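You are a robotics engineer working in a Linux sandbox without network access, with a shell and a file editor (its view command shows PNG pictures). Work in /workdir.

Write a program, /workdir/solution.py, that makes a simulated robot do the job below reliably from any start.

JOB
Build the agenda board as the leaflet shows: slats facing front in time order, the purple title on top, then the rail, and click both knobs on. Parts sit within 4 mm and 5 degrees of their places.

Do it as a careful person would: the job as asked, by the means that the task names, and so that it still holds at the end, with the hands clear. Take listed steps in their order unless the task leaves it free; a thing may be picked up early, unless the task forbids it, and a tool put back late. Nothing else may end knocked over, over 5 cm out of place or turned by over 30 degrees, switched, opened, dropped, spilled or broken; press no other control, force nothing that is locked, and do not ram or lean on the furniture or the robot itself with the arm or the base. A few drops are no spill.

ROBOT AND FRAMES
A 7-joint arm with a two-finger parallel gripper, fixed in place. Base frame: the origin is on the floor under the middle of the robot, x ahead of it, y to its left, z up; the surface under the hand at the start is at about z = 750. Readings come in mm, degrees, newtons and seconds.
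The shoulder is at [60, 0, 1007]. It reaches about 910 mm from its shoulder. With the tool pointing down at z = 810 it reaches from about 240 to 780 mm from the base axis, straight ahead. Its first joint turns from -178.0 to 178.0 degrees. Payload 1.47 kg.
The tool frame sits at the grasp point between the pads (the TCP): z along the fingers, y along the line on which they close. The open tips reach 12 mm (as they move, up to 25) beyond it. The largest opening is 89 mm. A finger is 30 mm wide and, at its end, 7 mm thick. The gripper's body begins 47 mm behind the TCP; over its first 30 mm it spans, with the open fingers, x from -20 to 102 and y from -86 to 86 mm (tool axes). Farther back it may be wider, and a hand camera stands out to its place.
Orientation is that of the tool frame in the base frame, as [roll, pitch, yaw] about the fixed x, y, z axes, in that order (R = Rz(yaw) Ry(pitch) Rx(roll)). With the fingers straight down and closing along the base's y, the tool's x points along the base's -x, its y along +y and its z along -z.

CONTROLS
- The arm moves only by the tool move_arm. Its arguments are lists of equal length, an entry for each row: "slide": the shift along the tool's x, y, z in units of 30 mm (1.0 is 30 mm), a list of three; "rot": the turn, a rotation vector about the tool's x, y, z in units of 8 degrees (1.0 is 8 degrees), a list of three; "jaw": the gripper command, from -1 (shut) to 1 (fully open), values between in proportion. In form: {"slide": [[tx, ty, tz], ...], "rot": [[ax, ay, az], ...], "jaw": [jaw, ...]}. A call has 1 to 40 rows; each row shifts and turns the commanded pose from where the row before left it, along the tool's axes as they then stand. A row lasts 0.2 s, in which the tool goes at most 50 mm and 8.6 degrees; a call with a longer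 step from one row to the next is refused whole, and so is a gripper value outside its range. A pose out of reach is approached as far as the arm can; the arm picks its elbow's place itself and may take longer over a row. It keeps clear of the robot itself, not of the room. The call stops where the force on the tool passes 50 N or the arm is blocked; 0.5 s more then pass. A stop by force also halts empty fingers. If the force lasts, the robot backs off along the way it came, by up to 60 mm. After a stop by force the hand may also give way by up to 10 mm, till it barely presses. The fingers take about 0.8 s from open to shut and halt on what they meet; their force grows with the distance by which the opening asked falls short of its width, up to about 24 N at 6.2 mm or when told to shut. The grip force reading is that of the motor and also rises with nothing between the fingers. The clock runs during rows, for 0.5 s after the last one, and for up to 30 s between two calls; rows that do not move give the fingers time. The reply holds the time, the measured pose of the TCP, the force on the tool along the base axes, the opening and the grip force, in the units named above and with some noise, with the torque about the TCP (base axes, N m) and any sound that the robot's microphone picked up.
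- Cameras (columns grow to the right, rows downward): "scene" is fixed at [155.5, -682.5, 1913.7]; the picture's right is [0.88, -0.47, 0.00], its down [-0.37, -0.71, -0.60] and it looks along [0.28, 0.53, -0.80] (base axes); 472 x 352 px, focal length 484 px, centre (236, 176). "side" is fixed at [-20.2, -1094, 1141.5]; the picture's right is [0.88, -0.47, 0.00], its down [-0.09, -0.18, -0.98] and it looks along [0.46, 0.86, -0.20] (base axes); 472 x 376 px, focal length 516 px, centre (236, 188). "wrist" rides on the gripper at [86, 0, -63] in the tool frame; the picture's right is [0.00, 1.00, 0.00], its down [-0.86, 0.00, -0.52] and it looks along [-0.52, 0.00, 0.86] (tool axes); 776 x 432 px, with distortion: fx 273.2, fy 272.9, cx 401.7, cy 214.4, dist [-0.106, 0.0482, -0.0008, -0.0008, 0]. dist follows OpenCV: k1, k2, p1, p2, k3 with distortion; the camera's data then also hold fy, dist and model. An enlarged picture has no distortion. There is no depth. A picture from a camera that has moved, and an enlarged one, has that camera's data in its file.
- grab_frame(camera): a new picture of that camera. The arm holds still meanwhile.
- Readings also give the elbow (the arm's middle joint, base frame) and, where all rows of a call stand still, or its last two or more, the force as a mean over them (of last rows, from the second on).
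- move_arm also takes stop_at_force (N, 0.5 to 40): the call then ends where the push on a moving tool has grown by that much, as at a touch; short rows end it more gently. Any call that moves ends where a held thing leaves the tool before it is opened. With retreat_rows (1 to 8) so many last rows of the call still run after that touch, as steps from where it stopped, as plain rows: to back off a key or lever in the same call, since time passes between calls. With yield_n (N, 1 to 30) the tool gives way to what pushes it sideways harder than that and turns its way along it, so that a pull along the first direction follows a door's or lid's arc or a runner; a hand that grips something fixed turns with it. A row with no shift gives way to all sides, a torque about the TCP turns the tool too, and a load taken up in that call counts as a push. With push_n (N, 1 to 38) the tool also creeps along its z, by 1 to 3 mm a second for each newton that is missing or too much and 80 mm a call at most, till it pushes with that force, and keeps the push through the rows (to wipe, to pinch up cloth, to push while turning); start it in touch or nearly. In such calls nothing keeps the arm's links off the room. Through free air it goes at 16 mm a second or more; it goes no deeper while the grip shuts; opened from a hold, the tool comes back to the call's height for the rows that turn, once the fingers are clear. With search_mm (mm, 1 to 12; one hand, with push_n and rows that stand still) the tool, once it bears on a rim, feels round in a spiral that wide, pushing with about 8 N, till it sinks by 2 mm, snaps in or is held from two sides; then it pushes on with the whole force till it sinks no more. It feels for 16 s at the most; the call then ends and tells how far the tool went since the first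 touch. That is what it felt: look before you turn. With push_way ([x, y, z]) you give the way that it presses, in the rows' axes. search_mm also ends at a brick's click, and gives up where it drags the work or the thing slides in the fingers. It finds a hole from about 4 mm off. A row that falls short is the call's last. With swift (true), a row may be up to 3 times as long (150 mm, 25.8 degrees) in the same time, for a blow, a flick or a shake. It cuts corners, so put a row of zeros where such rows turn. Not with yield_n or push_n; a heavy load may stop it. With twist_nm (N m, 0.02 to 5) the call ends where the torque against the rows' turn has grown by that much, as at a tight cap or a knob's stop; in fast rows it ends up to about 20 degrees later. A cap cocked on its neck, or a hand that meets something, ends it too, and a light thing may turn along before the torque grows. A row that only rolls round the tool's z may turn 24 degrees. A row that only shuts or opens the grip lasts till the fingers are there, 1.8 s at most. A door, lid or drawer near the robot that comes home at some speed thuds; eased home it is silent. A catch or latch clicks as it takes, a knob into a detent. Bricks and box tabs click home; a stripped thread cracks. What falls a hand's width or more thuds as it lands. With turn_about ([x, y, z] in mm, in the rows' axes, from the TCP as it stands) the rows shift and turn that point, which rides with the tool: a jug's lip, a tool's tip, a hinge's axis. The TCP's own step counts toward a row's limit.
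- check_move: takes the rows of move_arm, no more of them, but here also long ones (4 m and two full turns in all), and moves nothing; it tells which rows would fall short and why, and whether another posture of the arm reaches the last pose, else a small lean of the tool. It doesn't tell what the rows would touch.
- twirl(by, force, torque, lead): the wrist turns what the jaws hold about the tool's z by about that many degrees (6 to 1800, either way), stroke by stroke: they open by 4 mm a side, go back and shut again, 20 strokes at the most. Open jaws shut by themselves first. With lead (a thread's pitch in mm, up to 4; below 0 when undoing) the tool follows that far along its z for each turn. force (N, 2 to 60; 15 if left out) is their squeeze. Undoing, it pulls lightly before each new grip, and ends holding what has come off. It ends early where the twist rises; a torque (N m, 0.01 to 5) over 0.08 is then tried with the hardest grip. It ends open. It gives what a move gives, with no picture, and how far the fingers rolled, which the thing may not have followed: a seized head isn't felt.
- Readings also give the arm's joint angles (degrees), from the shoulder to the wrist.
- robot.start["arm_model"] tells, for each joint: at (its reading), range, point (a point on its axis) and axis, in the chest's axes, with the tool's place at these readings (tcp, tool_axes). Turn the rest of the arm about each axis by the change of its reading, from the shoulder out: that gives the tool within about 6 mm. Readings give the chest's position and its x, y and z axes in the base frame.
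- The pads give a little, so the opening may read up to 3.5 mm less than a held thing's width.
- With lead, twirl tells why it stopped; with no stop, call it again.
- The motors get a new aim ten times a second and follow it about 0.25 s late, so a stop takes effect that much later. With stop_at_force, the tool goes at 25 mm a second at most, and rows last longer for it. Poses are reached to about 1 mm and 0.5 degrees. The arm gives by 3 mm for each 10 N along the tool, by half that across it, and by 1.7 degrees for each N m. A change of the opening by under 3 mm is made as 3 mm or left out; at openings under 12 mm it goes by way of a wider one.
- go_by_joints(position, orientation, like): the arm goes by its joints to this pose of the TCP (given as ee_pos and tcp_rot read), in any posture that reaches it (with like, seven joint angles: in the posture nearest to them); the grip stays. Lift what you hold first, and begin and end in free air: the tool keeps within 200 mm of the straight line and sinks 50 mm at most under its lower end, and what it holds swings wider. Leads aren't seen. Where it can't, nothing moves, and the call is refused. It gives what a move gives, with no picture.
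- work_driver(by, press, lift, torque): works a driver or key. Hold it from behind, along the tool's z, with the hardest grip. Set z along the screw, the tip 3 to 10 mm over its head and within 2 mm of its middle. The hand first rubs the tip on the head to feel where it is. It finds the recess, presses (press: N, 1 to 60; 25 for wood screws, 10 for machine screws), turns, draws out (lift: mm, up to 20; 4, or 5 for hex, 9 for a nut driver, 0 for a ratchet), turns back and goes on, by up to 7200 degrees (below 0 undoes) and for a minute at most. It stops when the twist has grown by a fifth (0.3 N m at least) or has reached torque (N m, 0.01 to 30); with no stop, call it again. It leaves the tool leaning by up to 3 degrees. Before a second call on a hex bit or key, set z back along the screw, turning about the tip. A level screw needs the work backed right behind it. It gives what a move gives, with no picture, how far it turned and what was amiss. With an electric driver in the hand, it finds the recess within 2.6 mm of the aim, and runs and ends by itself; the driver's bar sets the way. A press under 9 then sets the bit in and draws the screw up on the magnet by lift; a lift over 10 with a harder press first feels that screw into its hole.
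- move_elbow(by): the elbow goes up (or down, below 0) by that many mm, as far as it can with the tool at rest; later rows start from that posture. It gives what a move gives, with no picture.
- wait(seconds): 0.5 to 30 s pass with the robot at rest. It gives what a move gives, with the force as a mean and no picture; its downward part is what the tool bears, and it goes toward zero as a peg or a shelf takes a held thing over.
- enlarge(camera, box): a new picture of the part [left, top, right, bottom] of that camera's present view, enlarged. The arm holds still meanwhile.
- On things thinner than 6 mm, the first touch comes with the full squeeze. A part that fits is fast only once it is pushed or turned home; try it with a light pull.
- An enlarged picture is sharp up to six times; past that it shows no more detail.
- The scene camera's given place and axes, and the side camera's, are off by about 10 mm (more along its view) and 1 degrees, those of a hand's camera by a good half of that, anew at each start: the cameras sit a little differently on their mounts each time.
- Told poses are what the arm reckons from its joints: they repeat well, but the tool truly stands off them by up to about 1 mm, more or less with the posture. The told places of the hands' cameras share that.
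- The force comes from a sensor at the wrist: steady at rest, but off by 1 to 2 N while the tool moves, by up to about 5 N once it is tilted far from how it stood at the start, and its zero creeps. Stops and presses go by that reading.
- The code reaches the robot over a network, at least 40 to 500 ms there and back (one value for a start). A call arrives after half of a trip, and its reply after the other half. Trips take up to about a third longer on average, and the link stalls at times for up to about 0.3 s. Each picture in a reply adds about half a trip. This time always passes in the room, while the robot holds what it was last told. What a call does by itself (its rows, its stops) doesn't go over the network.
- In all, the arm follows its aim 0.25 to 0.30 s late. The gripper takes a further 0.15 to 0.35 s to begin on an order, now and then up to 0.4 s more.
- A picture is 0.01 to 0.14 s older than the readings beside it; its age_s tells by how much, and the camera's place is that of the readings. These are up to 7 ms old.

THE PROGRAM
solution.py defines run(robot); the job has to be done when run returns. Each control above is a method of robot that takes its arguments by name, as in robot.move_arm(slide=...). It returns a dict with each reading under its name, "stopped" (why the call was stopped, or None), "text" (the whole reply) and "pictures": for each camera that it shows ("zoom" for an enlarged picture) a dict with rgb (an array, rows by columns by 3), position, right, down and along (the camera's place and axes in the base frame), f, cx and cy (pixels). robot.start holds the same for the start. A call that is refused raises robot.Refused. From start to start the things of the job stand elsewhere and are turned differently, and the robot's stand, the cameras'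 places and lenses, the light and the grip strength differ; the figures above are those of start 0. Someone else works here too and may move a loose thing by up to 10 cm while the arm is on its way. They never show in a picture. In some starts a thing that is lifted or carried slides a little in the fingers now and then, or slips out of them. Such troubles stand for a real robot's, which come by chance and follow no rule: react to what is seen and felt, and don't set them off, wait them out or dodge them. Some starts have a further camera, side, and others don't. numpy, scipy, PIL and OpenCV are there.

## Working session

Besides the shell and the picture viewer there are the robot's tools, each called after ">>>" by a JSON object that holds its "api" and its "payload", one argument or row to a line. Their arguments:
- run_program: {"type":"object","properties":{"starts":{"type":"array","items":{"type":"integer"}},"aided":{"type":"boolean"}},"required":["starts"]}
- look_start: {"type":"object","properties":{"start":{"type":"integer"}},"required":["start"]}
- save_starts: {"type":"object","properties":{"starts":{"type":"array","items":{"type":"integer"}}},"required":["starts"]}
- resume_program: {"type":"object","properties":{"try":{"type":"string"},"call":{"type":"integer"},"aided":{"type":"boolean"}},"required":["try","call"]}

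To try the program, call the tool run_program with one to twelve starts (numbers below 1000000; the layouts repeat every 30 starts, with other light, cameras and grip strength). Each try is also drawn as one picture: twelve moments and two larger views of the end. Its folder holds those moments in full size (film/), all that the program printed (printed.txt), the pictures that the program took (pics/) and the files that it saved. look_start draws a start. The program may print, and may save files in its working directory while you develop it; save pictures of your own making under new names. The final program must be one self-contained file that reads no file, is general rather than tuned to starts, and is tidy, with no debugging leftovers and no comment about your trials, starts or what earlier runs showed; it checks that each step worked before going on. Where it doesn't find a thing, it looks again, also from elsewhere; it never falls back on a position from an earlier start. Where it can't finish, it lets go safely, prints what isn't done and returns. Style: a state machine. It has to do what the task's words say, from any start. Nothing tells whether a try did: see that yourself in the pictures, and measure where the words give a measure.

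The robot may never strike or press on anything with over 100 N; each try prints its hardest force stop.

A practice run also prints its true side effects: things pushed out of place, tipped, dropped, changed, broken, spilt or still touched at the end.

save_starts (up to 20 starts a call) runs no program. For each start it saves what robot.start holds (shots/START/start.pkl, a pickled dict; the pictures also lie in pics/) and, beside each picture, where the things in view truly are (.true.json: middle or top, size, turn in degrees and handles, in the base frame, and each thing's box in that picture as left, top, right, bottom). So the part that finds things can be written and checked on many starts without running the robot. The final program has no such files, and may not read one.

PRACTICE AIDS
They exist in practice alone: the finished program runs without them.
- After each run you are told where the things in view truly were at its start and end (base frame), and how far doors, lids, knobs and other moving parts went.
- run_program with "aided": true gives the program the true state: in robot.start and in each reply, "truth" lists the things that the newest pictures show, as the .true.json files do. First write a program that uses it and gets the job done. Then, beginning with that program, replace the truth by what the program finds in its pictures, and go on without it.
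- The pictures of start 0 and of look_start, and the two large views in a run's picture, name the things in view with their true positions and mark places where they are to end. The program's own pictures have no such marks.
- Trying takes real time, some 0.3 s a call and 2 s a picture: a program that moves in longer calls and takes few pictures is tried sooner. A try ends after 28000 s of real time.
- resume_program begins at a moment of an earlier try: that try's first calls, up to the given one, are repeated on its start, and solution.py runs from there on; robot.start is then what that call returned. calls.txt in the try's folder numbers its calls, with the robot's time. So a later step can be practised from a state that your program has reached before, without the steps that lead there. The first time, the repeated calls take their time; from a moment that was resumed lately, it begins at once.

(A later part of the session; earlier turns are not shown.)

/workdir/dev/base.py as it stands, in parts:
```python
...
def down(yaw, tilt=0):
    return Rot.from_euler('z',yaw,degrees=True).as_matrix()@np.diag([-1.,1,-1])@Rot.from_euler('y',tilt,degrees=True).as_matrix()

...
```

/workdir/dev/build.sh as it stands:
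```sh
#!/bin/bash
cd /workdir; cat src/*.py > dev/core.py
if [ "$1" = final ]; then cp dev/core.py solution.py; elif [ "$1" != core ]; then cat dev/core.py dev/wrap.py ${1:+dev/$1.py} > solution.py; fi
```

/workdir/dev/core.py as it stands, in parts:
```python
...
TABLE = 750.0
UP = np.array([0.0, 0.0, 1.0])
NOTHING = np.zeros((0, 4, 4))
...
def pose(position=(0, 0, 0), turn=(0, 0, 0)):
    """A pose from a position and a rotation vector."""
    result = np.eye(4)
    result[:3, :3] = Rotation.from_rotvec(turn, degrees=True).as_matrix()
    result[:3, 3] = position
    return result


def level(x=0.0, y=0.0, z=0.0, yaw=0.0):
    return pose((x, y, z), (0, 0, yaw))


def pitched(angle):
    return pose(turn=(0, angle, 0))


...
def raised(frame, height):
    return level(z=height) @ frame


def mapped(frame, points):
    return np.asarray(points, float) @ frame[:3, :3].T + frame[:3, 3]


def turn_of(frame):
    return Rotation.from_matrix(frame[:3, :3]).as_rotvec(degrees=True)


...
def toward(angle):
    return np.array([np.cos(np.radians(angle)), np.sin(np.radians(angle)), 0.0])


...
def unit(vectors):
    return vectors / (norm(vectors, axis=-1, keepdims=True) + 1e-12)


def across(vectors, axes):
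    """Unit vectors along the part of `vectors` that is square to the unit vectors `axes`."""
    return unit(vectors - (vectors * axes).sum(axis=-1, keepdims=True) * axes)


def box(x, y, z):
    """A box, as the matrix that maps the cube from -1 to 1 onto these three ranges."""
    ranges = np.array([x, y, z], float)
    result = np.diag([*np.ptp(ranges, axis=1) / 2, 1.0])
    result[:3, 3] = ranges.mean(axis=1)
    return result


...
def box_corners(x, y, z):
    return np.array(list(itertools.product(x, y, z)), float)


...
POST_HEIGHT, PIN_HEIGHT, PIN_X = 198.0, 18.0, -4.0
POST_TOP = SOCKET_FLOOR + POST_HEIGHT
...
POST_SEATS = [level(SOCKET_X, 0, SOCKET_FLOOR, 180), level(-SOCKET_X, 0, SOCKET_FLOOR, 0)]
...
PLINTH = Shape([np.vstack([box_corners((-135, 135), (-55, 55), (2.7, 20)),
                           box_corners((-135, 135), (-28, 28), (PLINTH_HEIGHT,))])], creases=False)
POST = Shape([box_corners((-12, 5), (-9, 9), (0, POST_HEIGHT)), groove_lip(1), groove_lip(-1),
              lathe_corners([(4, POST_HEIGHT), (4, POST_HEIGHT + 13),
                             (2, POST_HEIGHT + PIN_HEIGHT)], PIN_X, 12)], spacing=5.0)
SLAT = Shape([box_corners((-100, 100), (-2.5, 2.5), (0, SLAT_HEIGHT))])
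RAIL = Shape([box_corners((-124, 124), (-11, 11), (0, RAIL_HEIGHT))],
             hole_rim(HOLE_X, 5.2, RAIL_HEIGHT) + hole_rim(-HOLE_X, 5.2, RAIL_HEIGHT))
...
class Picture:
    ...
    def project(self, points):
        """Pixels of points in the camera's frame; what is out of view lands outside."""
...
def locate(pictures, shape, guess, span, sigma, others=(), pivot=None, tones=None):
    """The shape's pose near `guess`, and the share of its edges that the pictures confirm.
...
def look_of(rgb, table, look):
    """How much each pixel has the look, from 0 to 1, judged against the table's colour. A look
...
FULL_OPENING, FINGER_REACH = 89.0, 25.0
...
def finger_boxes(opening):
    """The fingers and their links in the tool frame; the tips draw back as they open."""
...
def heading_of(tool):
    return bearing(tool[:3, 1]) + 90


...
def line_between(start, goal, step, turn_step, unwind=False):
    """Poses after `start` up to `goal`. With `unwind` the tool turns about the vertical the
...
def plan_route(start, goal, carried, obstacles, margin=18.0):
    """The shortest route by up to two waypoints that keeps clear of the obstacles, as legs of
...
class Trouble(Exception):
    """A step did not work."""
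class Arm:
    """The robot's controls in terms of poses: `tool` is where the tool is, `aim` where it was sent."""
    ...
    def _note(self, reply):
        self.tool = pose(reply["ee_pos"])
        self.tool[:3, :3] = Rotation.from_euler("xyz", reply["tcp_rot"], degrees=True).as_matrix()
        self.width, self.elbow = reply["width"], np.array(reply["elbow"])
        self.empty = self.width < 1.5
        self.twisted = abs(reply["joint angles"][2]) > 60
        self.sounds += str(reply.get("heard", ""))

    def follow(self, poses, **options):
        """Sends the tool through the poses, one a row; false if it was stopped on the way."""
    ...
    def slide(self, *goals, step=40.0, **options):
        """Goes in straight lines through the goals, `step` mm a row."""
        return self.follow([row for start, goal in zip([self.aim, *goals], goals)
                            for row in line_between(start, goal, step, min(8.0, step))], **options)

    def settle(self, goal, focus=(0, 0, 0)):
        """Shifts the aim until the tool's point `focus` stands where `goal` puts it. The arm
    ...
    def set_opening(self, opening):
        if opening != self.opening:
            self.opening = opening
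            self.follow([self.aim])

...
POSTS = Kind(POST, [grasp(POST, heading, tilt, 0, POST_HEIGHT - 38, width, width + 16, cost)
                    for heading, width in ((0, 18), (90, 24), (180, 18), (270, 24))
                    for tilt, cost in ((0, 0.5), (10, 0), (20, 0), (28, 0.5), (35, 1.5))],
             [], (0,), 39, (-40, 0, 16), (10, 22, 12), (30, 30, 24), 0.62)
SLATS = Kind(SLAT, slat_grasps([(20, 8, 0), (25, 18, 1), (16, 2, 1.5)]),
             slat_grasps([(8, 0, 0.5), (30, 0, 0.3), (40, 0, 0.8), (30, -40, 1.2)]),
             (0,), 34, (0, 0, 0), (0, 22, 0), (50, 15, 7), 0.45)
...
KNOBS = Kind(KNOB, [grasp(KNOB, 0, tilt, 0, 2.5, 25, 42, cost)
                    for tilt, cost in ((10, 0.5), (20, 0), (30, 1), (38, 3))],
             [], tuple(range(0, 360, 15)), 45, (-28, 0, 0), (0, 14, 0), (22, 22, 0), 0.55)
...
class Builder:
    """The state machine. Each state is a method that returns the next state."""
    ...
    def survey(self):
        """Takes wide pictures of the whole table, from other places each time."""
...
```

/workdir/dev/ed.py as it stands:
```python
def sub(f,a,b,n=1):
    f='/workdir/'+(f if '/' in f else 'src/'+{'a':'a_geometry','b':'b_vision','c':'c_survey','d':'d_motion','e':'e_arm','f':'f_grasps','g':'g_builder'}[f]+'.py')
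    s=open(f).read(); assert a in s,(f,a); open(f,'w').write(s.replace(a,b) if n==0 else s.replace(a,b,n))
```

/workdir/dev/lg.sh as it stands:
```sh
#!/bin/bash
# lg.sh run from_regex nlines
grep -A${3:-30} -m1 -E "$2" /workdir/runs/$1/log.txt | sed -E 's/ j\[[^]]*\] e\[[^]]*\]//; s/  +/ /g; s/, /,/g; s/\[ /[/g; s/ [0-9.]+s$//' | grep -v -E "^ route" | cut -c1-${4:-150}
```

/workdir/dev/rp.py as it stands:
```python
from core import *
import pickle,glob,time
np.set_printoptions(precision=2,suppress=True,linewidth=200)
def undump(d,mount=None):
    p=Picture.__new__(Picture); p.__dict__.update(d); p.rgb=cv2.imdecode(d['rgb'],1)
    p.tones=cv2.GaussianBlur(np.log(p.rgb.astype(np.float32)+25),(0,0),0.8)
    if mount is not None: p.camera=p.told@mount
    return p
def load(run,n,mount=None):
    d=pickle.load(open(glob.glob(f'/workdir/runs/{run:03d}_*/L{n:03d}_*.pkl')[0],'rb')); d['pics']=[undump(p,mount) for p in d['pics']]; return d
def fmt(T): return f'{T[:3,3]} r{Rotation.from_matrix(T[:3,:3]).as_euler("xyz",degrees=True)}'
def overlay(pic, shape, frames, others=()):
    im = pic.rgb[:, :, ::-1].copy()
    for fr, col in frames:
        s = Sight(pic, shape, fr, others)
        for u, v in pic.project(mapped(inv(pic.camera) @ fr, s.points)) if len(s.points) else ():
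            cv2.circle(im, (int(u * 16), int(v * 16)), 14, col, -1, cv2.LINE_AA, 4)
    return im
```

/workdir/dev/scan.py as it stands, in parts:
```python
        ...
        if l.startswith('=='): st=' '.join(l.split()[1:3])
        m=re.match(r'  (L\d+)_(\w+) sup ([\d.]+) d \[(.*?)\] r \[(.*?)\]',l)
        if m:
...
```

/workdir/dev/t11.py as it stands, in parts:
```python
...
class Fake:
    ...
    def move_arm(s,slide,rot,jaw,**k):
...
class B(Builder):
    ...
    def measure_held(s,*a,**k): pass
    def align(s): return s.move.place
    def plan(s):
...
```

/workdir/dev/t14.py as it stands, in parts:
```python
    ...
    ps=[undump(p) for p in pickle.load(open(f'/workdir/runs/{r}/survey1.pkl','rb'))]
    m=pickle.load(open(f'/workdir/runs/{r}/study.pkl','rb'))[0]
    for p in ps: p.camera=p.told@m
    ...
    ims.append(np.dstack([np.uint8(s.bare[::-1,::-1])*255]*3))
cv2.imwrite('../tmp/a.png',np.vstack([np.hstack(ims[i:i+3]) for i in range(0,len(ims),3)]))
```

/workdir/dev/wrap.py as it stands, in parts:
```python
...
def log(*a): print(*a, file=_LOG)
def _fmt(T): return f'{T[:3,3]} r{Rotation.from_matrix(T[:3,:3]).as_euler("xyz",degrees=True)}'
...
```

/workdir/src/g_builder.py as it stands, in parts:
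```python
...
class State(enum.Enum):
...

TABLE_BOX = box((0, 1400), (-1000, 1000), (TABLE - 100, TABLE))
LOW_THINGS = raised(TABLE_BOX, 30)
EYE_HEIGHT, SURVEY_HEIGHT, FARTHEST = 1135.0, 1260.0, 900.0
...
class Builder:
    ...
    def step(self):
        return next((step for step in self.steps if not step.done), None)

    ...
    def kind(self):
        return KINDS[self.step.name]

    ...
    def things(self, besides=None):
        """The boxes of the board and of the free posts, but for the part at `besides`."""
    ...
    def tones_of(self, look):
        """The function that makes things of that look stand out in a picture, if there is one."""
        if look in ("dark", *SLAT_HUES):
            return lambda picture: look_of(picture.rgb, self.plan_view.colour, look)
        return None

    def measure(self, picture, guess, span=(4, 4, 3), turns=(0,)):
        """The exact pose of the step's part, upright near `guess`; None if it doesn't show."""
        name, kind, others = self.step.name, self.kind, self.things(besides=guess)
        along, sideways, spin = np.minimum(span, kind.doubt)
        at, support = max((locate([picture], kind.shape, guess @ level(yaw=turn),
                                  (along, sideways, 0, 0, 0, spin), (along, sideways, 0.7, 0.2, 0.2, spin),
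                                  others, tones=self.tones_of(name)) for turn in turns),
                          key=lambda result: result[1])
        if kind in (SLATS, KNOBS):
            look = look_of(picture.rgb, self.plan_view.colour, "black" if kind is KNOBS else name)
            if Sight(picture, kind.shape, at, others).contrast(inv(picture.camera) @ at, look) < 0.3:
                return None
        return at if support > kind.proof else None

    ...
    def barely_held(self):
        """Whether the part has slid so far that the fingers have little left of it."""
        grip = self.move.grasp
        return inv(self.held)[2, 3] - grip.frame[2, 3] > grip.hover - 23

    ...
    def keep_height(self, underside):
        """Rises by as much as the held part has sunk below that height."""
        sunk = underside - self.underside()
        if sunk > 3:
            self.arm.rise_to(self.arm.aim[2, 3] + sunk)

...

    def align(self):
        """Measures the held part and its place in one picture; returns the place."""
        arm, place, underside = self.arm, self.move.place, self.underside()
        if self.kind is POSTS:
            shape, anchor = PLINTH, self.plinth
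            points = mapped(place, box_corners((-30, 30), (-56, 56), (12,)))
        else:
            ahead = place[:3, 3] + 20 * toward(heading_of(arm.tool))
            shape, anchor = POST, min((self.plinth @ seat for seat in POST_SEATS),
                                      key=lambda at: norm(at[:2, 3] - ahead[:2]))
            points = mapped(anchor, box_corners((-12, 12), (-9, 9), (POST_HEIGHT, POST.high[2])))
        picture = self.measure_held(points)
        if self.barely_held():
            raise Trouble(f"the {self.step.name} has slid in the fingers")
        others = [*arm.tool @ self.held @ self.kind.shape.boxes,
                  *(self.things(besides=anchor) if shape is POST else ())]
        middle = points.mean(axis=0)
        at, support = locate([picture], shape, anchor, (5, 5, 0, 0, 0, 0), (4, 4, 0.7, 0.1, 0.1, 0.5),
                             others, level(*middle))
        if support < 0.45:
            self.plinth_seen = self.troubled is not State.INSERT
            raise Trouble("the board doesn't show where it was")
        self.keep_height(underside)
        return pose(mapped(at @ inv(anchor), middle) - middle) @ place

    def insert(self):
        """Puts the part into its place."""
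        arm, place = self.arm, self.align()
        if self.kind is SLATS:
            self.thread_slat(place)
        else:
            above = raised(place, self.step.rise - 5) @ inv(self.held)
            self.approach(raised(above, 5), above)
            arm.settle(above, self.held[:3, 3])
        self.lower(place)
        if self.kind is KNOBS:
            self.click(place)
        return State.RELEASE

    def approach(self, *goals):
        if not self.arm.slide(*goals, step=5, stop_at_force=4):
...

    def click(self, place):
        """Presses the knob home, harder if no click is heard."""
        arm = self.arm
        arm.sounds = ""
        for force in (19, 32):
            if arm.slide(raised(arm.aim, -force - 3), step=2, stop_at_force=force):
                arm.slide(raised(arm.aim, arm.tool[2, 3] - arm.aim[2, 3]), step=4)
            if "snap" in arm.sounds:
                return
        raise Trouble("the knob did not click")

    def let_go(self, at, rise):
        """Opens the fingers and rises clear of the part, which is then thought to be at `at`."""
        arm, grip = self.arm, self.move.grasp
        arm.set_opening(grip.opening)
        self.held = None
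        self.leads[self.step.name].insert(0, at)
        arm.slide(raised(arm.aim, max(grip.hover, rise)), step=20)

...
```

View /workdir/tmp/a.png

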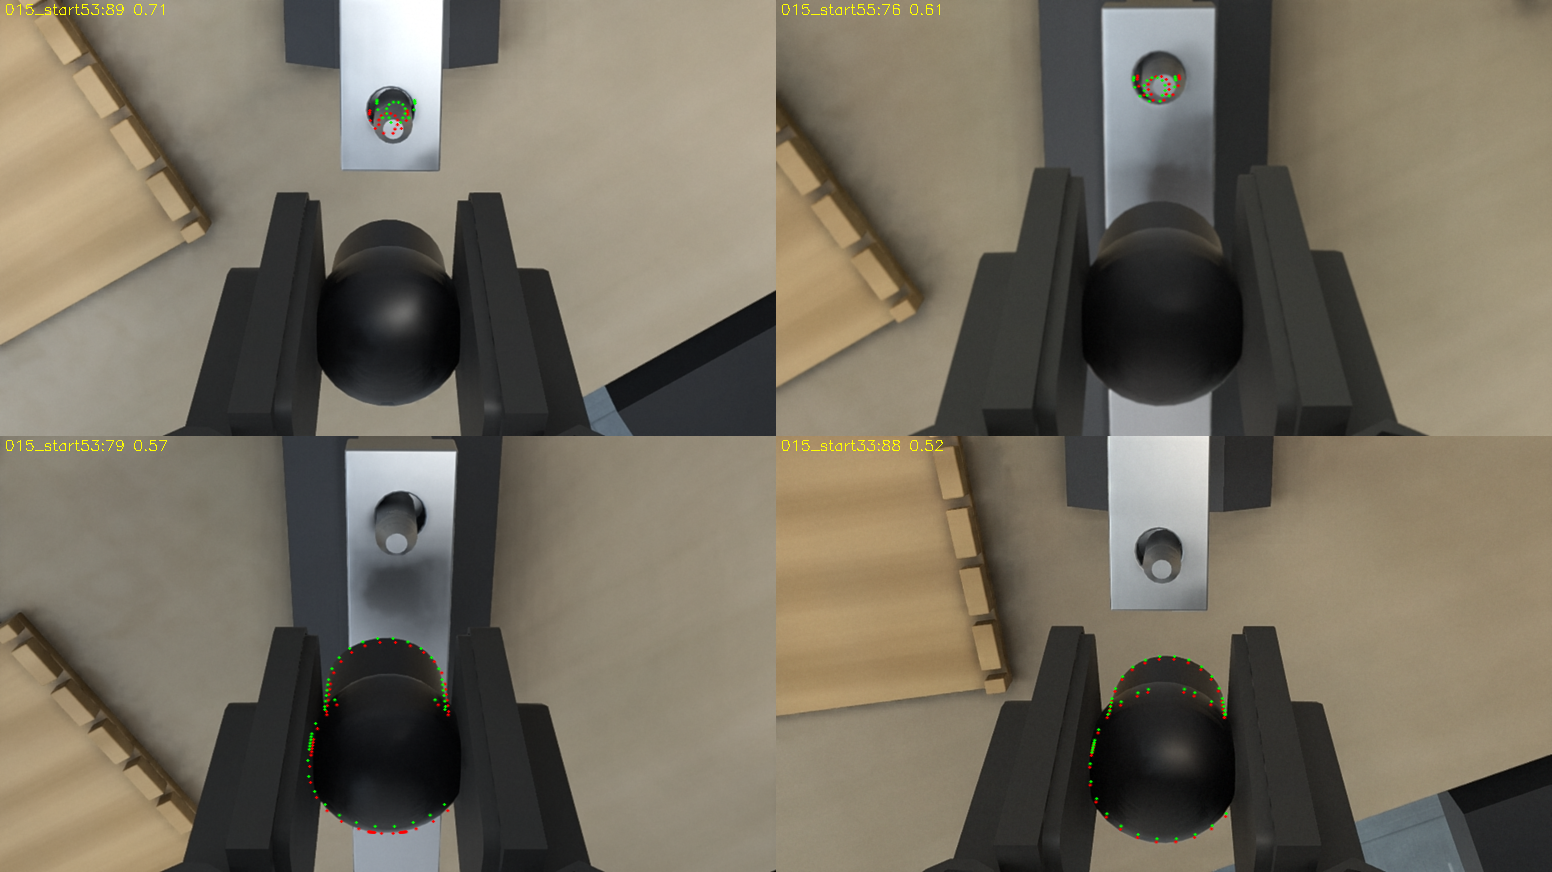

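```bash
cd /workdir/dev; cat > t15.py <<'EOF'
from rp import *
import re,sys
rows=[];ims=[]
for f in sorted(glob.glob('/workdir/runs/015_*/log.txt')):
    L=open(f).read().split('\n'); st=''; K=None
    finals=[np.array(eval(m)) for m in re.findall(r'truth black knob (\([^)]*976.0\))','\n'.join(L))]
    for i,l in enumerate(L):
        if l.startswith('=='): st=' '.join(l.split()[1:3])
        m=re.match(r'  (L\d+)_(\w+) sup',l)
        if m and st=='INSERT knob' and m[2]=='POST':
            d=pickle.load(open(f.replace('log.txt',m[1]+'_POST.pkl'),'rb')); p=undump(d['pics'][0])
            pin=mapped(d['at'],(-4,0,216)); nom=mapped(d['guess'],(-4,0,216))
            fin=[q for q in finals if norm(q[:2]-pin[:2])<8]
            fw=unit(across(-p.camera[:3,1],UP)); lt=np.cross(UP,fw)
            # rail first, then pin
            mount,plinth,w=pickle.load(open(f.replace('log.txt','study.pkl'),'rb'))
            rail=plinth@level(z=POST_TOP); oth=[b for b in d['others'] if norm(b[:3,3]-mapped(rail,RAIL.middle))>3]
            mid=d['pivot'][:3,3]
            a,sa=locate([p],RAIL,rail,(5,5,0,0,0,0),(4,4,.7,.1,.1,.5),oth,d['pivot']); sh=mapped(a@inv(rail),mid)-mid
            b,sb=locate([p],POST,pose(sh)@d['guess'],(1.2,1.2,0,0,0,0),(1,1,.1,.1,.1,.1),d['others'],pose(sh)@d['pivot']); pb=mapped(b,(-4,0,216))
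            e=lambda q:np.array([(q-fin[-1])@fw,(q-fin[-1])@lt]).round(1)
            if fin: rows.append(np.r_[e(nom),e(pin),e(nom+sh),e(pb)]); print(f.split('/')[-2][9:],m[1],'nom',e(nom),'old',e(pin),'%.2f'%d['sup'],'rail',e(nom+sh),'%.2f'%sa,'pin',e(pb),'%.2f'%sb)
            im=overlay(p,POST,[(b,(0,255,0))],d['others']); u,v=p.project(mapped(inv(p.camera),pb)).astype(int); im=cv2.copyMakeBorder(im,60,60,60,60,0)
            ims.append(cv2.resize(im[v+15:v+105,u+15:u+105],None,fx=2,fy=2))
print(np.mean(rows,0),np.std(rows,0))
while len(ims)%8: ims.append(ims[0]*0)
cv2.imwrite('../tmp/a.png',np.vstack([np.hstack(ims[i:i+8]) for i in range(0,len(ims),8)]))
EOF
timeout 300 python3 t15.py
```

```text
31 L080 nom [-1.5 -1. ] old [-1.8 -1.9] 0.91 rail [-1.4 -2.8] 0.88 pin [-1.9 -2. ] 0.88
31 L088 nom [ 0.2 -1.3] old [-1.5 -1.2] 0.91 rail [-0.4 -2.2] 0.79 pin [-1.5 -1.3] 0.88
33 L082 nom [ 0.3 -2.5] old [-0.4 -2.3] 0.94 rail [ 0.2 -1.4] 0.88 pin [-0.5 -2.1] 0.94
33 L090 nom [ 0.7 -0.3] old [-1.6  0. ] 0.91 rail [-0.2  0.7] 0.80 pin [-1.5  0.1] 0.91
40 L086 nom [-1.4  0.4] old [-1.8  0.7] 0.92 rail [-2.5  0.8] 0.85 pin [-2.   0.8] 0.89
40 L093 nom [-1.2  1.1] old [-2.7  1.2] 0.77 rail [-1.1  2.2] 0.79 pin [-2.1  1.3] 0.64
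46 L078 nom [1.4 0.6] old [1.2 1. ] 0.88 rail [-0.1  2.1] 0.83 pin [1.2 1. ] 0.88
46 L084 nom [1.  0.6] old [0.1 0.9] 0.85 rail [1.5 1.5] 0.75 pin [0.1 0.9] 0.88
52 L076 nom [-0.7  0.7] old [0.3 0. ] 0.72 rail [0.4 1.1] 0.94 pin [0.2 0. ] 0.72
52 L083 nom [0.5 0.9] old [0.1 1.1] 0.91 rail [1.1 2. ] 0.75 pin [0.2 1.1] 0.87
53 L080 nom [ 0.8 -0.1] old [-0.6 -1.3] 0.91 rail [ 0.4 -2.1] 0.84 pin [-0.7 -1.3] 0.87
53 L089 nom [0.4 0.6] old [ 2.8 -1. ] 0.71 rail [0.5 0. ] 0.74 pin [-0.6 -0.3] 0.64
53 L092 nom [0.4 0.6] old [-1.1 -0.5] 0.74 rail [-0.7 -0.2] 0.80 pin [-1.1 -0.5] 0.74
54 L097 nom [1.  0.1] old [2.5 1.5] 0.66 rail [2.1 1. ] 0.95 pin [2.4 1.5] 0.64
54 L117 nom [ 0.4 -0.8] old [1.2 0. ] 0.66 rail [2.1 1.1] 0.77 pin [1.3 0.2] 0.52
55 L076 nom [-2.6  0.4] old [-2.9  1.1] 0.61 rail [-3.1  0.1] 0.95 pin [-2.3 -0.5] 0.60
55 L079 nom [-2.6  0.4] old [-2.1 -0.2] 0.64 rail [-2.6  0.5] 0.91 pin [-2.2 -0.1] 0.62
55 L087 nom [-0.8  0.5] old [-1.6 -0.1] 0.88 rail [-0.5  1. ] 0.86 pin [-1.3  0.2] 0.88
56 L079 nom [-0.3 -0.8] old [ 0.2 -1.9] 0.92 rail [-0.1 -2.8] 0.90 pin [ 0.2 -1.9] 0.92
56 L086 nom [0.8 1.1] old [-0.3  0.6] 0.77 rail [1.1 0.8] 0.86 pin [-0.2  0.6] 0.88
57 L075 nom [-0.3 -0.1] old [0.5 1.1] 0.87 rail [0.5 1.3] 0.93 pin [0.5 1.1] 0.87
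57 L083 nom [-0.9  0.1] old [-1.1  0.8] 0.91 rail [-0.   1.7] 0.86 pin [-1.   0.9] 0.94
58 L075 nom [-0.1 -0.7] old [-0.2 -0.7] 0.91 rail [-1.  -1.7] 0.83 pin [-0.3 -0.7] 0.91
58 L083 nom [ 0.1 -0.3] old [-1.1 -0.5] 0.86 rail [ 0.1 -0.8] 0.73 pin [-0.9 -0.5] 0.86
[-0.18  0.01 -0.5  -0.07 -0.15  0.16 -0.58 -0.06] [1.06 0.84 1.44 1.08 1.32 1.53 1.18 1.06]
```

View /workdir/tmp/a.png

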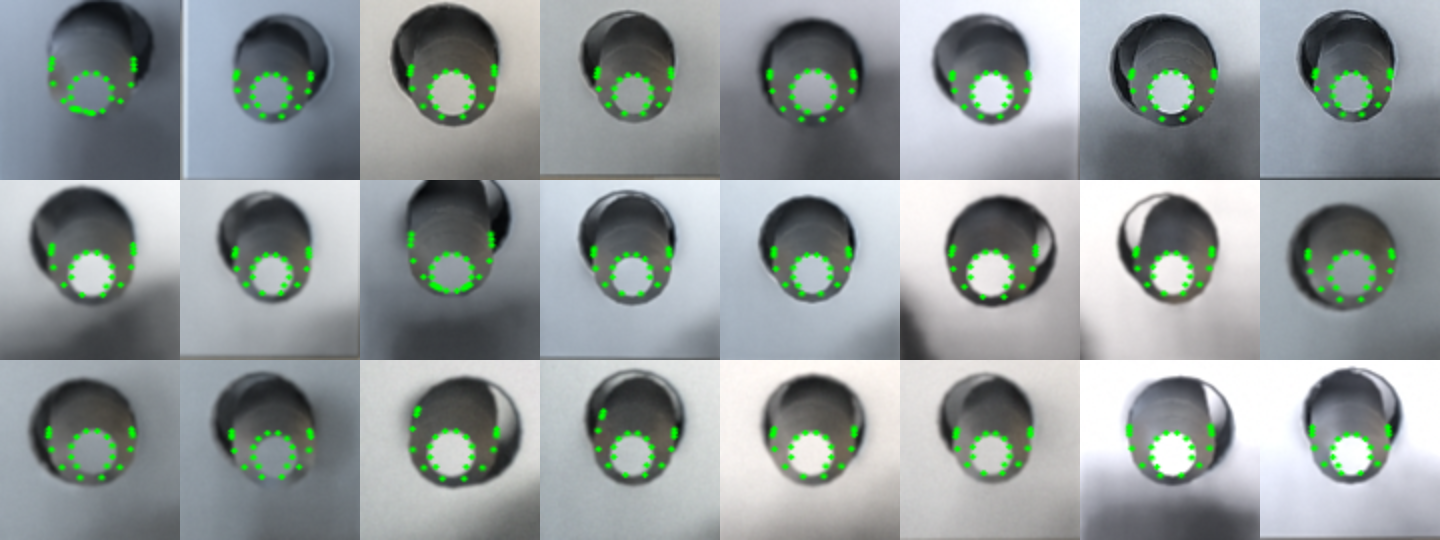

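```bash
cd /workdir/dev; python3 - <<'EOF'
from ed import sub
s=open('../src/g_builder.py').read()
a=s.index('    def align('); b=s.index('    def click(')
s=s[:a]+'''    def align(self):
        """Measures the held part and its place in one picture; returns the place."""
        arm, place, underside = self.arm, self.move.place, self.underside()
        ahead = place[:3, 3] + 20 * toward(heading_of(arm.tool))
        post = min((self.plinth @ seat for seat in POST_SEATS), key=lambda at: norm(at[:2, 3] - ahead[:2]))
        points = mapped(post, box_corners((-12, 12), (-9, 9), (POST_HEIGHT, POST.high[2])))
        landmarks = [(POST, post, 5)]
        if self.kind is POSTS:
            points = mapped(place, box_corners((-30, 30), (-56, 56), (12,)))
            landmarks = [(PLINTH, self.plinth, 5)]
        elif self.kind is KNOBS:
            landmarks = [(RAIL, raised(self.plinth, POST_TOP), 5), (POST, post, 1.2)]
        picture = self.measure_held(points)
        if self.barely_held():
            raise Trouble(f"the {self.step.name} has slid in the fingers")
        middle, shift = points.mean(axis=0), np.eye(4)
        for shape, anchor, span in landmarks:
            others = [*arm.tool @ self.held @ self.kind.shape.boxes,
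                      *shift @ (NOTHING if shape is PLINTH else self.things(besides=anchor))]
            at, support = locate([picture], shape, shift @ anchor, (span, span, 0, 0, 0, 0),
                                 (span, span, span / 7, 0.1, 0.1, span / 10), others, shift @ level(*middle))
            if support < 0.45:
                self.plinth_seen = self.troubled is not State.INSERT
                raise Trouble("the board doesn't show where it was")
            shift = pose(mapped(at @ inv(anchor), middle) - middle)
        self.keep_height(underside)
        return shift @ place

    def insert(self):
        """Puts the part into its place."""
        place = self.align()
        seated = self.thread_slat(place) if self.kind is SLATS else self.feel_in(place)
        if not seated:
            raise Trouble(f"the {self.step.name} stopped short of its place")
        if self.kind is KNOBS:
            self.click()
        return State.RELEASE

    def approach(self, *goals):
        if not self.arm.slide(*goals, step=5, stop_at_force=4):
            raise Trouble(f"the {self.step.name} was stopped above its place")

    def feel_in(self, place):
        """Lowers the part; if it stops on a rim, tries again a little to each side."""
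        arm, above = self.arm, raised(place, self.step.rise - 5) @ inv(self.held)
        self.approach(raised(above, 5), above)
        arm.settle(above, self.held[:3, 3])
        above, aside = arm.aim, 2.2 if self.kind is KNOBS else 1.4
        for turn in (0, 180, 90, 270):
            if self.lower(place):
                return True
            arm.slide(above, pose(aside * toward(heading_of(above) + turn)) @ above, step=5)
        return self.lower(place)

    def thread_slat(self, place):
        """Dips the end below the camera into its groove, pushes it home there to make room,
        then lets the other end in and lowers the slat."""
        arm = self.arm
        side = np.sign(place[:3, 0] @ toward(heading_of(arm.tool)))
        corner = level(side * SLAT.high[0])
        mouth = raised(place, POST_TOP + TABLE - place[2, 3]) @ corner
        start, dipped, home, flat, threaded = [
            mouth @ level(side * forward, 0, height) @ pitched(side * pitch) @ inv(self.held @ corner)
            for forward, height, pitch in ((-3, 4, 8), (-3, -6, 8), (0, -6, 8), (0.7, -9, 0), (0, -13, 0))]

        def glide(origin, *goals):
            return arm.slide(*arm.aim @ inv(origin) @ goals, step=2, stop_at_force=3.5)

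        self.approach(start)
        arm.settle(start, (self.held @ corner)[:3, 3])
        if not glide(start, dipped):
            return False
        glide(dipped, home)
        return glide(home, flat, threaded) and self.lower(place)

    def lower(self, place, beyond=2.0):
        """Lowers the part until it rests; whether it has gone all the way down."""
        arm, seated = self.arm, (place @ inv(self.held))[2, 3]
        for force, allowed in ((5, 2.5), (9, 7)):
            arm.slide(raised(arm.aim, seated - arm.tool[2, 3] - beyond), step=5, stop_at_force=force)
            if arm.empty:
                raise Trouble(f"the {self.step.name} slipped out")
            if arm.tool[2, 3] - seated < allowed:
                return True
        return False

'''+s[b:]
s=s.replace('def click(self, place):','def click(self):')
open('../src/g_builder.py','w').write(s)
sub('g','''        self.lower(place)
        self.let_go(place, 0)''','''        if not self.lower(place, beyond=8):
            raise Trouble(f"the {self.step.name} can't be set down there")
        self.let_go(place, 0)''')
sub('g','''TABLE_BOX = box((0, 1400), (-1000, 1000), (TABLE - 100, TABLE))
LOW_THINGS = raised(TABLE_BOX, 30)''','''TABLE_BOX = box((0, 1400), (-1000, 1000), (TABLE - 100, TABLE - 4))
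LOW_THINGS = raised(TABLE_BOX, 34)''')
sub('g','''        if kind in (SLATS, KNOBS):
            look = look_of(picture.rgb, self.plan_view.colour, "black" if kind is KNOBS else name)
''','''        if kind is SLATS:
            look = self.tones_of(name)(picture)
''')
EOF
./build.sh; timeout 400 python3 t11.py 0 20 2>&1 | cut -c1-200; ./lg.sh 015_start40 '== GAUGE post call [4-9]' 70 130 | grep -v -E "enlarge|truth [a-z]* (slat|knob)" | head -24
```

```text
0 3s 
20 6s teal*(t20 o8 l0 sp40) @[380.  40.] yellow(t20 o8 l8 sp15) red*(t20 o8 l0 sp68) worst -9 ('FIND', 'teal', array([ 304.,   31., 1025.]), 181)
== GAUGE post call 45 real 129
 L016_POST sup 0.88 d [-0.19 -1.07 0.32] r [-0.14 -0.13 -0.01] at [776.58 -55.5 793.91] r[-0.06 -0.23 -113.92]
== CARRY post call 47 real 132
 #48 88.4 move3 [727.1,-6.8,1030.8] [179.9,-20.1,-23.9] F[0.4,-0.2,-1.0] w24.0 
 truth grooved post (728.0,-7.0,953.0) -114.0 0
 #49 92.0 move15 [461.6,127.3,997.8] [-179.5,-19.9,92.7] F[-0.1,0.4,-1.1] w24.0 
 truth grooved post (462.0,128.0,919.0) 3.0 0
== INSERT post call 49 real 138
 truth grooved post (462.0,127.0,919.0) 3.0 0
 L017_POST sup 0.91 d [-0.24 0.03 0.58] r [0.09 0.13 0.08] at [460.2 126.61 809.49] r[-0.14 0.31 2.78]
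 L018_PLINTH sup 1.00 d [-0.2 -0.43 -0.02] r [0. -0. -0.03] at [565.46 171.71 749.86] r[0. -0. 2.64]
 #52 95.9 move11 4 [459.6,167.4,977.7] [-179.5,-20.0,92.6] F[-0.2,0.4,-1.0] w24.0 
 truth grooved post (460.0,168.0,899.0) 3.0 0
 #53 97.0 move2 [460.3,166.5,978.2] [-179.5,-19.9,92.6] F[-0.1,0.2,-0.9] w24.0 
 truth grooved post (461.0,167.0,899.0) 3.0 0
 #54 98.0 move2 [461.1,167.7,978.0] [-179.5,-19.9,92.6] F[-0.3,0.2,-1.3] w24.0 
 truth grooved post (461.0,168.0,899.0) 3.0 0
 #55 99.8 move7 5 [461.6,168.1,959.9] [-179.8,-19.9,92.6] F[0.0,0.0,0.3] w24.0 stopped in row 6: the force on the tool changed by 
 truth grooved post (461.0,167.0,866.0) 3.0 0
 #56 101.0 move4 9 [462.0,167.7,959.9] [-179.7,-20.0,92.7] F[0.0,0.3,0.5] w24.0 stopped in row 3: the force on the tool changed by
 truth grooved post (462.0,167.0,866.0) 3.0 1
!! TROUBLE INSERT the post stopped short of its place
== RECOVER post call 56 real 149
 #57 102.1 move2 [461.0,167.3,983.1] [-179.8,-20.0,92.7] F[0.5,0.5,-1.6] w24.0 
```

```bash
cd /workdir/dev; python3 - <<'EOF'
from ed import sub
sub('g','''            if self.lower(place):
                return True
            arm.slide(above, pose''','''            if self.lower(place):
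                return True
            if above[2, 3] - arm.tool[2, 3] > 11:
                return False
            arm.slide(above, pose''')
EOF
cat > inject.py <<'EOF'

# ======================= dev fault injection: open the jaws during a carry =======================
_RNG = None; _DROP = dict(armed=False, left=None)
def _choose(rng): return {}
_carry = Builder.carry
def _carry2(self):
    global _RNG
    if _RNG is None:
        _RNG = np.random.default_rng(int(abs(self.plinth[0, 3] * 1000))); _DROP['left'] = _choose(_RNG); log('drops', _DROP['left'])
    i = self.steps.index(self.step)
    _DROP['armed'] = _DROP['left'].get(i, 0) > 0
    if _DROP['armed']: _DROP['left'][i] -= 1
    try: return _carry(self)
    finally: _DROP['armed'] = False
Builder.carry = _carry2
_travel = Arm.travel
def _travel2(self, goal, obstacles, load=NOTHING):
    if not _DROP['armed']: return _travel(self, goal, obstacles, load)
    _DROP['armed'] = False
    legs = plan_route(self.aim, goal, np.concatenate([finger_boxes(self.width), load]), obstacles)
    keys = [p for poses in legs for p in poses[::-2][::-1]]
    rows = [row for a, b in zip([self.aim, *keys], keys) for row in line_between(a, b, 48, 8)]
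    k = int(_RNG.integers(2, len(rows) + 1)); rows = np.array(rows[:k])
    steps = inv(np.array([self.aim, *rows[:-1]])) @ rows
    jaw = [-1.0] * k; jaw[-3:] = [2 * (self.width + 9) / FULL_OPENING - 1] * len(jaw[-3:])
    self._note(self.robot.move_arm(slide=(steps[:, :3, 3] / 30).tolist(), rot=[(turn_of(s) / 8).tolist() for s in steps], jaw=jaw))
    self.aim = rows[-1]; self.follow([self.aim] * 4); self.follow([self.aim] * 4)
    log('DROPPED', _B.step.name, k, _fmt(self.tool @ _B.held))
    raise Trouble("injected drop")
Arm.travel = _travel2
EOF
cat > exp1.py <<'EOF'
def _choose(rng):
    if rng.random() < 0.0: return {}
    return {i: 1 for i in (2, 4, 6, 8, 9, 10, 11)}
_rec = Builder.recover
def _rec2(self):
    if self.held is not None and self.arm.empty:
        self.held = None; self.arm.set_opening(89); self.step.done = True; self.setbacks = 0
        while self.step and self.steps.index(self.step) in (3, 5, 7): self.step.done = True
        if self.step is None:
            for s in self.steps[2:]: s.done = False
            for _ in range(3): self.survey()
            return State.DONE
        return State.FIND
    return _rec(self)
Builder.recover = _rec2
EOF
cat > build.sh <<'EOF'
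#!/bin/bash
cd /workdir; cat src/*.py > dev/core.py
if [ "$1" = final ]; then cp dev/core.py solution.py; elif [ "$1" != core ]; then (cat dev/core.py dev/wrap.py; for f in "$@"; do cat dev/$f.py; done) > solution.py; fi
EOF
./build.sh inject exp1; python3 -c "import ast;ast.parse(open('/workdir/solution.py').read())"; python3 -c "
import json,glob
print(json.load(open(glob.glob('/workdir/shots/3/pics/*scene*.true.json')[0]))[:1])" | cut -c1-600
```

```text
Traceback (most recent call last):
  File "<string>", line 3, in <module>
    print(json.load(open(glob.glob('/workdir/shots/3/pics/*scene*.true.json')[0]))[:1])
          ~~~~~~~~~~~~~~~~~~~~~~~~~~~~~~~~~~~~~~~~~~~~~~~~~~~~~~~~~~~~~~~~~~~~~~~~^^^^
KeyError: slice(None, 1, None)
```

>>> {"api": "run_program", "payload": {
  "starts": [1,4,10,23],
  "aided": true
}}

```text
start 1: the program ran to its end; ended at 378 s after 223 calls; force stops 0; side effects: none; picture: runs/016_start1/film.png
truly, at the start (base frame, mm): agenda plinth middle [528.0, 186.0, 768.0], turned 175.0 degrees; grooved post middle [723.0, -6.0, 864.0], turned -123.0 degrees; grooved post middle [690.0, -56.0, 864.0], turned 57.0 degrees; blue slat middle [534.0, 413.0, 768.0], turned -58.0 degrees; teal slat middle [620.0, 467.0, 768.0], turned -58.0 degrees; green slat middle [477.0, 377.0, 768.0], turned -58.0 degrees; yellow slat middle [563.0, 431.0, 768.0], turned -58.0 degrees; orange slat middle [448.0, 359.0, 768.0], turned -58.0 degrees; red slat middle [592.0, 449.0, 768.0], turned -58.0 degrees; purple slat middle [505.0, 395.0, 768.0], turned -58.0 degrees; top rail middle [495.0, -158.0, 768.0], turned -108.0 degrees; black knob middle [593.0, -48.0, 763.0], turned 88.0 degrees; black knob middle [777.0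, -173.0, 763.0], turned 104.0 degrees; slat rack middle [534.0, 413.0, 757.0], turned -58.0 degrees
truly, at the end (base frame, mm): agenda plinth middle [528.0, 186.0, 768.0], turned 175.0 degrees; grooved post middle [634.0, 177.0, 866.0], turned 175.0 degrees; grooved post middle [422.0, 195.0, 866.0], turned -5.0 degrees; blue slat middle [563.0, 363.0, 782.0], turned -94.0 degrees; teal slat middle [626.0, 468.0, 768.0], turned -59.0 degrees; green slat middle [484.0, 369.0, 767.0], turned -67.0 degrees; yellow slat middle [568.0, 433.0, 768.0], turned -59.0 degrees; orange slat middle [447.0, 362.0, 777.0], turned -61.0 degrees; red slat middle [597.0, 451.0, 768.0], turned -59.0 degrees; purple slat middle [510.0, 398.0, 768.0], turned -59.0 degrees; top rail middle [495.0, -158.0, 768.0], turned -108.0 degrees; black knob middle [593.0, -48.0, 763.0], turned 88.0 degrees; black knob middle [777.0, -173.0, 763.0], turned 104.0 degrees; slat rack middle [539.0, 416.0, 757.0], turned -59.0 degrees; agenda board leaflet middle [884.0, 302.0, 883.0], turned -82.0 degrees
CARRY: injected drop
CARRY: injected drop
Not done: orange, red, purple, rail, knob, knob

start 4: the program ran to its end; ended at 362 s after 185 calls; force stops 0; side effects: none; picture: runs/016_start4/film.png
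truly, at the start (base frame, mm): agenda plinth middle [586.0, 166.0, 768.0], turned 171.0 degrees; grooved post middle [696.0, -10.0, 864.0], turned -86.0 degrees; grooved post middle [700.0, -70.0, 864.0], turned 94.0 degrees; blue slat middle [492.0, 364.0, 768.0], turned -94.0 degrees; teal slat middle [594.0, 357.0, 768.0], turned -94.0 degrees; green slat middle [425.0, 368.0, 768.0], turned -94.0 degrees; yellow slat middle [526.0, 361.0, 768.0], turned -94.0 degrees; orange slat middle [391.0, 370.0, 768.0], turned -94.0 degrees; red slat middle [560.0, 359.0, 768.0], turned -94.0 degrees; purple slat middle [458.0, 366.0, 768.0], turned -94.0 degrees; top rail middle [558.0, -119.0, 768.0], turned -59.0 degrees; black knob middle [762.0, -184.0, 763.0], turned 96.0 degrees; black knob middle [768.0, -293.0, 763.0], turned 69.0 degrees; slat rack middle [492.0, 364.0, 757.0], turned -94.0 degrees
truly, at the end (base frame, mm): agenda plinth middle [586.0, 166.0, 768.0], turned 171.0 degrees; grooved post middle [482.0, 182.0, 866.0], turned -9.0 degrees; grooved post middle [691.0, 150.0, 866.0], turned 171.0 degrees; blue slat middle [503.0, 354.0, 767.0], turned -95.0 degrees; teal slat middle [594.0, 357.0, 768.0], turned -94.0 degrees; green slat middle [572.0, 248.0, 762.0], turned -178.0 degrees; yellow slat middle [526.0, 361.0, 768.0], turned -94.0 degrees; orange slat middle [363.0, 325.0, 757.0], turned -120.0 degrees; red slat middle [560.0, 359.0, 768.0], turned -94.0 degrees; purple slat middle [470.0, 352.0, 777.0], turned -102.0 degrees; top rail middle [579.0, 88.0, 754.0], turned -13.0 degrees; black knob middle [644.0, -154.0, 762.0], turned -24.0 degrees; black knob middle [499.0, -158.0, 765.0], turned 100.0 degrees; slat rack middle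 [493.0, 364.0, 757.0], turned -94.0 degrees
CARRY: injected drop
CARRY: injected drop
CARRY: injected drop
CARRY: injected drop
CARRY: injected drop
CARRY: injected drop
FIND: the knob was not found
CARRY: injected drop

start 10: the program ran to its end; ended at 363 s after 184 calls; force stops 0; side effects: none; picture: runs/016_start10/film.png
truly, at the start (base frame, mm): agenda plinth middle [567.0, 171.0, 768.0], turned 3.0 degrees; grooved post middle [778.0, -58.0, 864.0], turned -114.0 degrees; grooved post middle [753.0, -113.0, 864.0], turned 66.0 degrees; blue slat middle [571.0, 354.0, 768.0], turned -91.0 degrees; teal slat middle [673.0, 353.0, 768.0], turned -91.0 degrees; green slat middle [503.0, 355.0, 768.0], turned -91.0 degrees; yellow slat middle [605.0, 354.0, 768.0], turned -91.0 degrees; orange slat middle [469.0, 356.0, 768.0], turned -91.0 degrees; red slat middle [639.0, 353.0, 768.0], turned -91.0 degrees; purple slat middle [537.0, 355.0, 768.0], turned -91.0 degrees; top rail middle [559.0, -197.0, 768.0], turned -86.0 degrees; black knob middle [725.0, -221.0, 763.0], turned 114.0 degrees; black knob middle [642.0, -305.0, 763.0], turned 113.0 degrees; rail rest middle [559.0, -197.0, 757.0], turned -86.0 degrees; red plug middle [598.0, -385.0, 756.0], turned -90.0 degrees; post block middle [765.0, -85.0, 768.0], turned -114.0 degrees
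truly, at the end (base frame, mm): agenda plinth middle [567.0, 171.0, 768.0], turned 3.0 degrees; grooved post middle [461.0, 166.0, 866.0], turned 3.0 degrees; grooved post middle [673.0, 176.0, 866.0], turned -177.0 degrees; blue slat middle [563.0, 242.0, 762.0], turned 5.0 degrees; teal slat middle [673.0, 354.0, 768.0], turned -91.0 degrees; green slat middle [666.0, 285.0, 782.0], turned -46.0 degrees; yellow slat middle [605.0, 354.0, 768.0], turned -91.0 degrees; orange slat middle [570.0, 194.0, 788.0], turned 2.0 degrees; red slat middle [639.0, 353.0, 768.0], turned -91.0 degrees; purple slat middle [529.0, 295.0, 769.0], turned -43.0 degrees; top rail middle [576.0, 57.0, 754.0], turned -19.0 degrees; black knob middle [423.0, -16.0, 762.0], turned 65.0 degrees; black knob middle [644.0, -123.0, 763.0], turned 129.0 degrees; slat rack middle [571.0, 354.0, 757.0], turned -91.0 degrees
CARRY: injected drop
CARRY: injected drop
CARRY: injected drop
CARRY: injected drop
CARRY: injected drop
CARRY: injected drop
CARRY: injected drop

start 23: the program ran to its end; ended at 383 s after 180 calls; force stops 0; side effects: ag knob1 on the floor; picture: runs/016_start23/film.png
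truly, at the start (base frame, mm): agenda plinth middle [545.0, 135.0, 768.0], turned 147.0 degrees; grooved post middle [653.0, -46.0, 864.0], turned -121.0 degrees; grooved post middle [622.0, -98.0, 864.0], turned 59.0 degrees; blue slat middle [521.0, 437.0, 768.0], turned -93.0 degrees; teal slat middle [623.0, 432.0, 768.0], turned -93.0 degrees; green slat middle [454.0, 441.0, 768.0], turned -93.0 degrees; yellow slat middle [555.0, 436.0, 768.0], turned -93.0 degrees; orange slat middle [420.0, 442.0, 768.0], turned -93.0 degrees; red slat middle [589.0, 434.0, 768.0], turned -93.0 degrees; purple slat middle [488.0, 439.0, 768.0], turned -93.0 degrees; top rail middle [510.0, -189.0, 768.0], turned -84.0 degrees; black knob middle [621.0, -215.0, 763.0], turned 104.0 degrees; black knob middle [580.0, -266.0, 763.0], turned 171.0 degrees; rail rest middle [510.0, -189.0, 757.0], turned -84.0 degrees; post block middle [637.0, -72.0, 768.0], turned -121.0 degrees
truly, at the end (base frame, mm): agenda plinth middle [545.0, 135.0, 768.0], turned 147.0 degrees; grooved post middle [634.0, 77.0, 866.0], turned 147.0 degrees; grooved post middle [457.0, 193.0, 866.0], turned -33.0 degrees; blue slat middle [542.0, 223.0, 762.0], turned 154.0 degrees; teal slat middle [625.0, 433.0, 768.0], turned -93.0 degrees; green slat middle [510.0, 297.0, 762.0], turned -165.0 degrees; yellow slat middle [557.0, 436.0, 768.0], turned -93.0 degrees; orange slat middle [473.0, 319.0, 769.0], turned -155.0 degrees; red slat middle [591.0, 434.0, 768.0], turned -93.0 degrees; purple slat middle [473.0, 437.0, 767.0], turned -100.0 degrees; top rail middle [512.0, -169.0, 768.0], turned -81.0 degrees; black knob middle [616.0, -216.0, 763.0], turned 101.0 degrees; black knob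 middle [-94.0, 242.0, 13.0], turned -170.0 degrees
CARRY: injected drop
CARRY: injected drop
CARRY: injected drop
CARRY: injected drop
CARRY: injected drop
CARRY: injected drop
CARRY: injected drop
```

```bash
cd /workdir/dev; grep -h -A0 DROPPED ../runs/016_*/log.txt | cut -c1-90; cat > t16.py <<'EOF'
from rp import *
ims=[]
for r,k,i in (('4',4,1),('10',2,1),('23',2,1),('1',1,1)):
    fs=sorted(glob.glob(f'/workdir/runs/016_start{r}/survey*.pkl')); 
    ps=[undump(p) for f in fs[-3:] for p in pickle.load(open(f,'rb'))]
    tgt=np.array([540,290,750.]); p=min(ps[::-1],key=lambda p:norm(p.camera[:2,3]-(520,280)))
    u,v=p.project(mapped(inv(p.camera),tgt)).astype(int); x=np.clip(u-170,0,436); y=np.clip(v-120,0,192)
    ims.append(cv2.resize(p.rgb[y:y+240,x:x+340,::-1],None,fx=2.2,fy=2.2,interpolation=cv2.INTER_CUBIC))
cv2.imwrite('../tmp/a.png',np.vstack([np.hstack(ims[i:i+2]) for i in (0,2)]))
EOF
python3 t16.py
```

```text
DROPPED blue 8 [530.05 339.56 877.12] r[  -2.36    0.22 -115.86]
--
DROPPED green 2 [486.78 359.07 814.14] r[ -0.07   0.31 -74.37]
--
DROPPED blue 15 [565.8  170.53 982.71] r[0.18 0.06 2.22]
--
DROPPED green 11 [560.37 250.78 966.83] r[ 0.05 -0.22 -5.21]
--
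DROPPED orange 14 [565.73 170.48 982.85] r[-0.13  0.22  2.34]
--
DROPPED purple 8 [553.87 279.71 919.02] r[ -0.08  -0.27 -28.43]
--
DROPPED rail 10 [561.25  86.21 950.21] r[ -0.13  -0.27 -12.87]
--
DROPPED knob 7 [644.71 -73.69 901.18] r[  0.2   -0.17 -18.04]
--
DROPPED knob 14 [426.98 165.4  982.41] r[-0.1   0.09  2.43]
--
DROPPED blue 16 [ 546.1   205.16 1032.87] r[  0.03   0.06 146.73]
--
DROPPED green 11 [514.37 279.02 954.82] r[   0.11    0.26 -174.5 ]
--
DROPPED orange 10 [494.17 294.53 938.48] r[   0.04    0.06 -166.62]
--
DROPPED purple 3 [497.66 399.69 829.32] r[  -0.09    0.21 -112.18]
--
DROPPED rail 2 [ 512.13 -140.15  824.54] r[  0.1    1.12 -75.61]
--
DROPPED knob 2 [ 609.03 -170.65  827.38] r[  0.12   0.1  -18.02]
--
DROPPED knob 15 [ 431.05  211.45 1015.52] r[  0.12   0.27 -33.32]
--
DROPPED blue 4 [517.73 328.06 844.35] r[  -2.84    0.05 -120.17]
--
DROPPED green 12 [586.6  236.65 982.88] r[ -0.03   0.23 171.54]
--
DROPPED orange 6 [486.94 302.93 886.37] r[  -0.21    0.11 -141.03]
--
DROPPED purple 2 [479.3  344.   822.62] r[   0.02   -0.   -109.33]
--
DROPPED rail 9 [582.59 138.57 983.01] r[-0.26 -0.09 -8.61]
--
DROPPED knob 14 [ 667.99  153.46 1014.99] r[ 0.03 -0.03 -8.52]
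--
DROPPED knob 8 [583.51  27.96 930.2 ] r[  0.16   0.21 -11.49]
```

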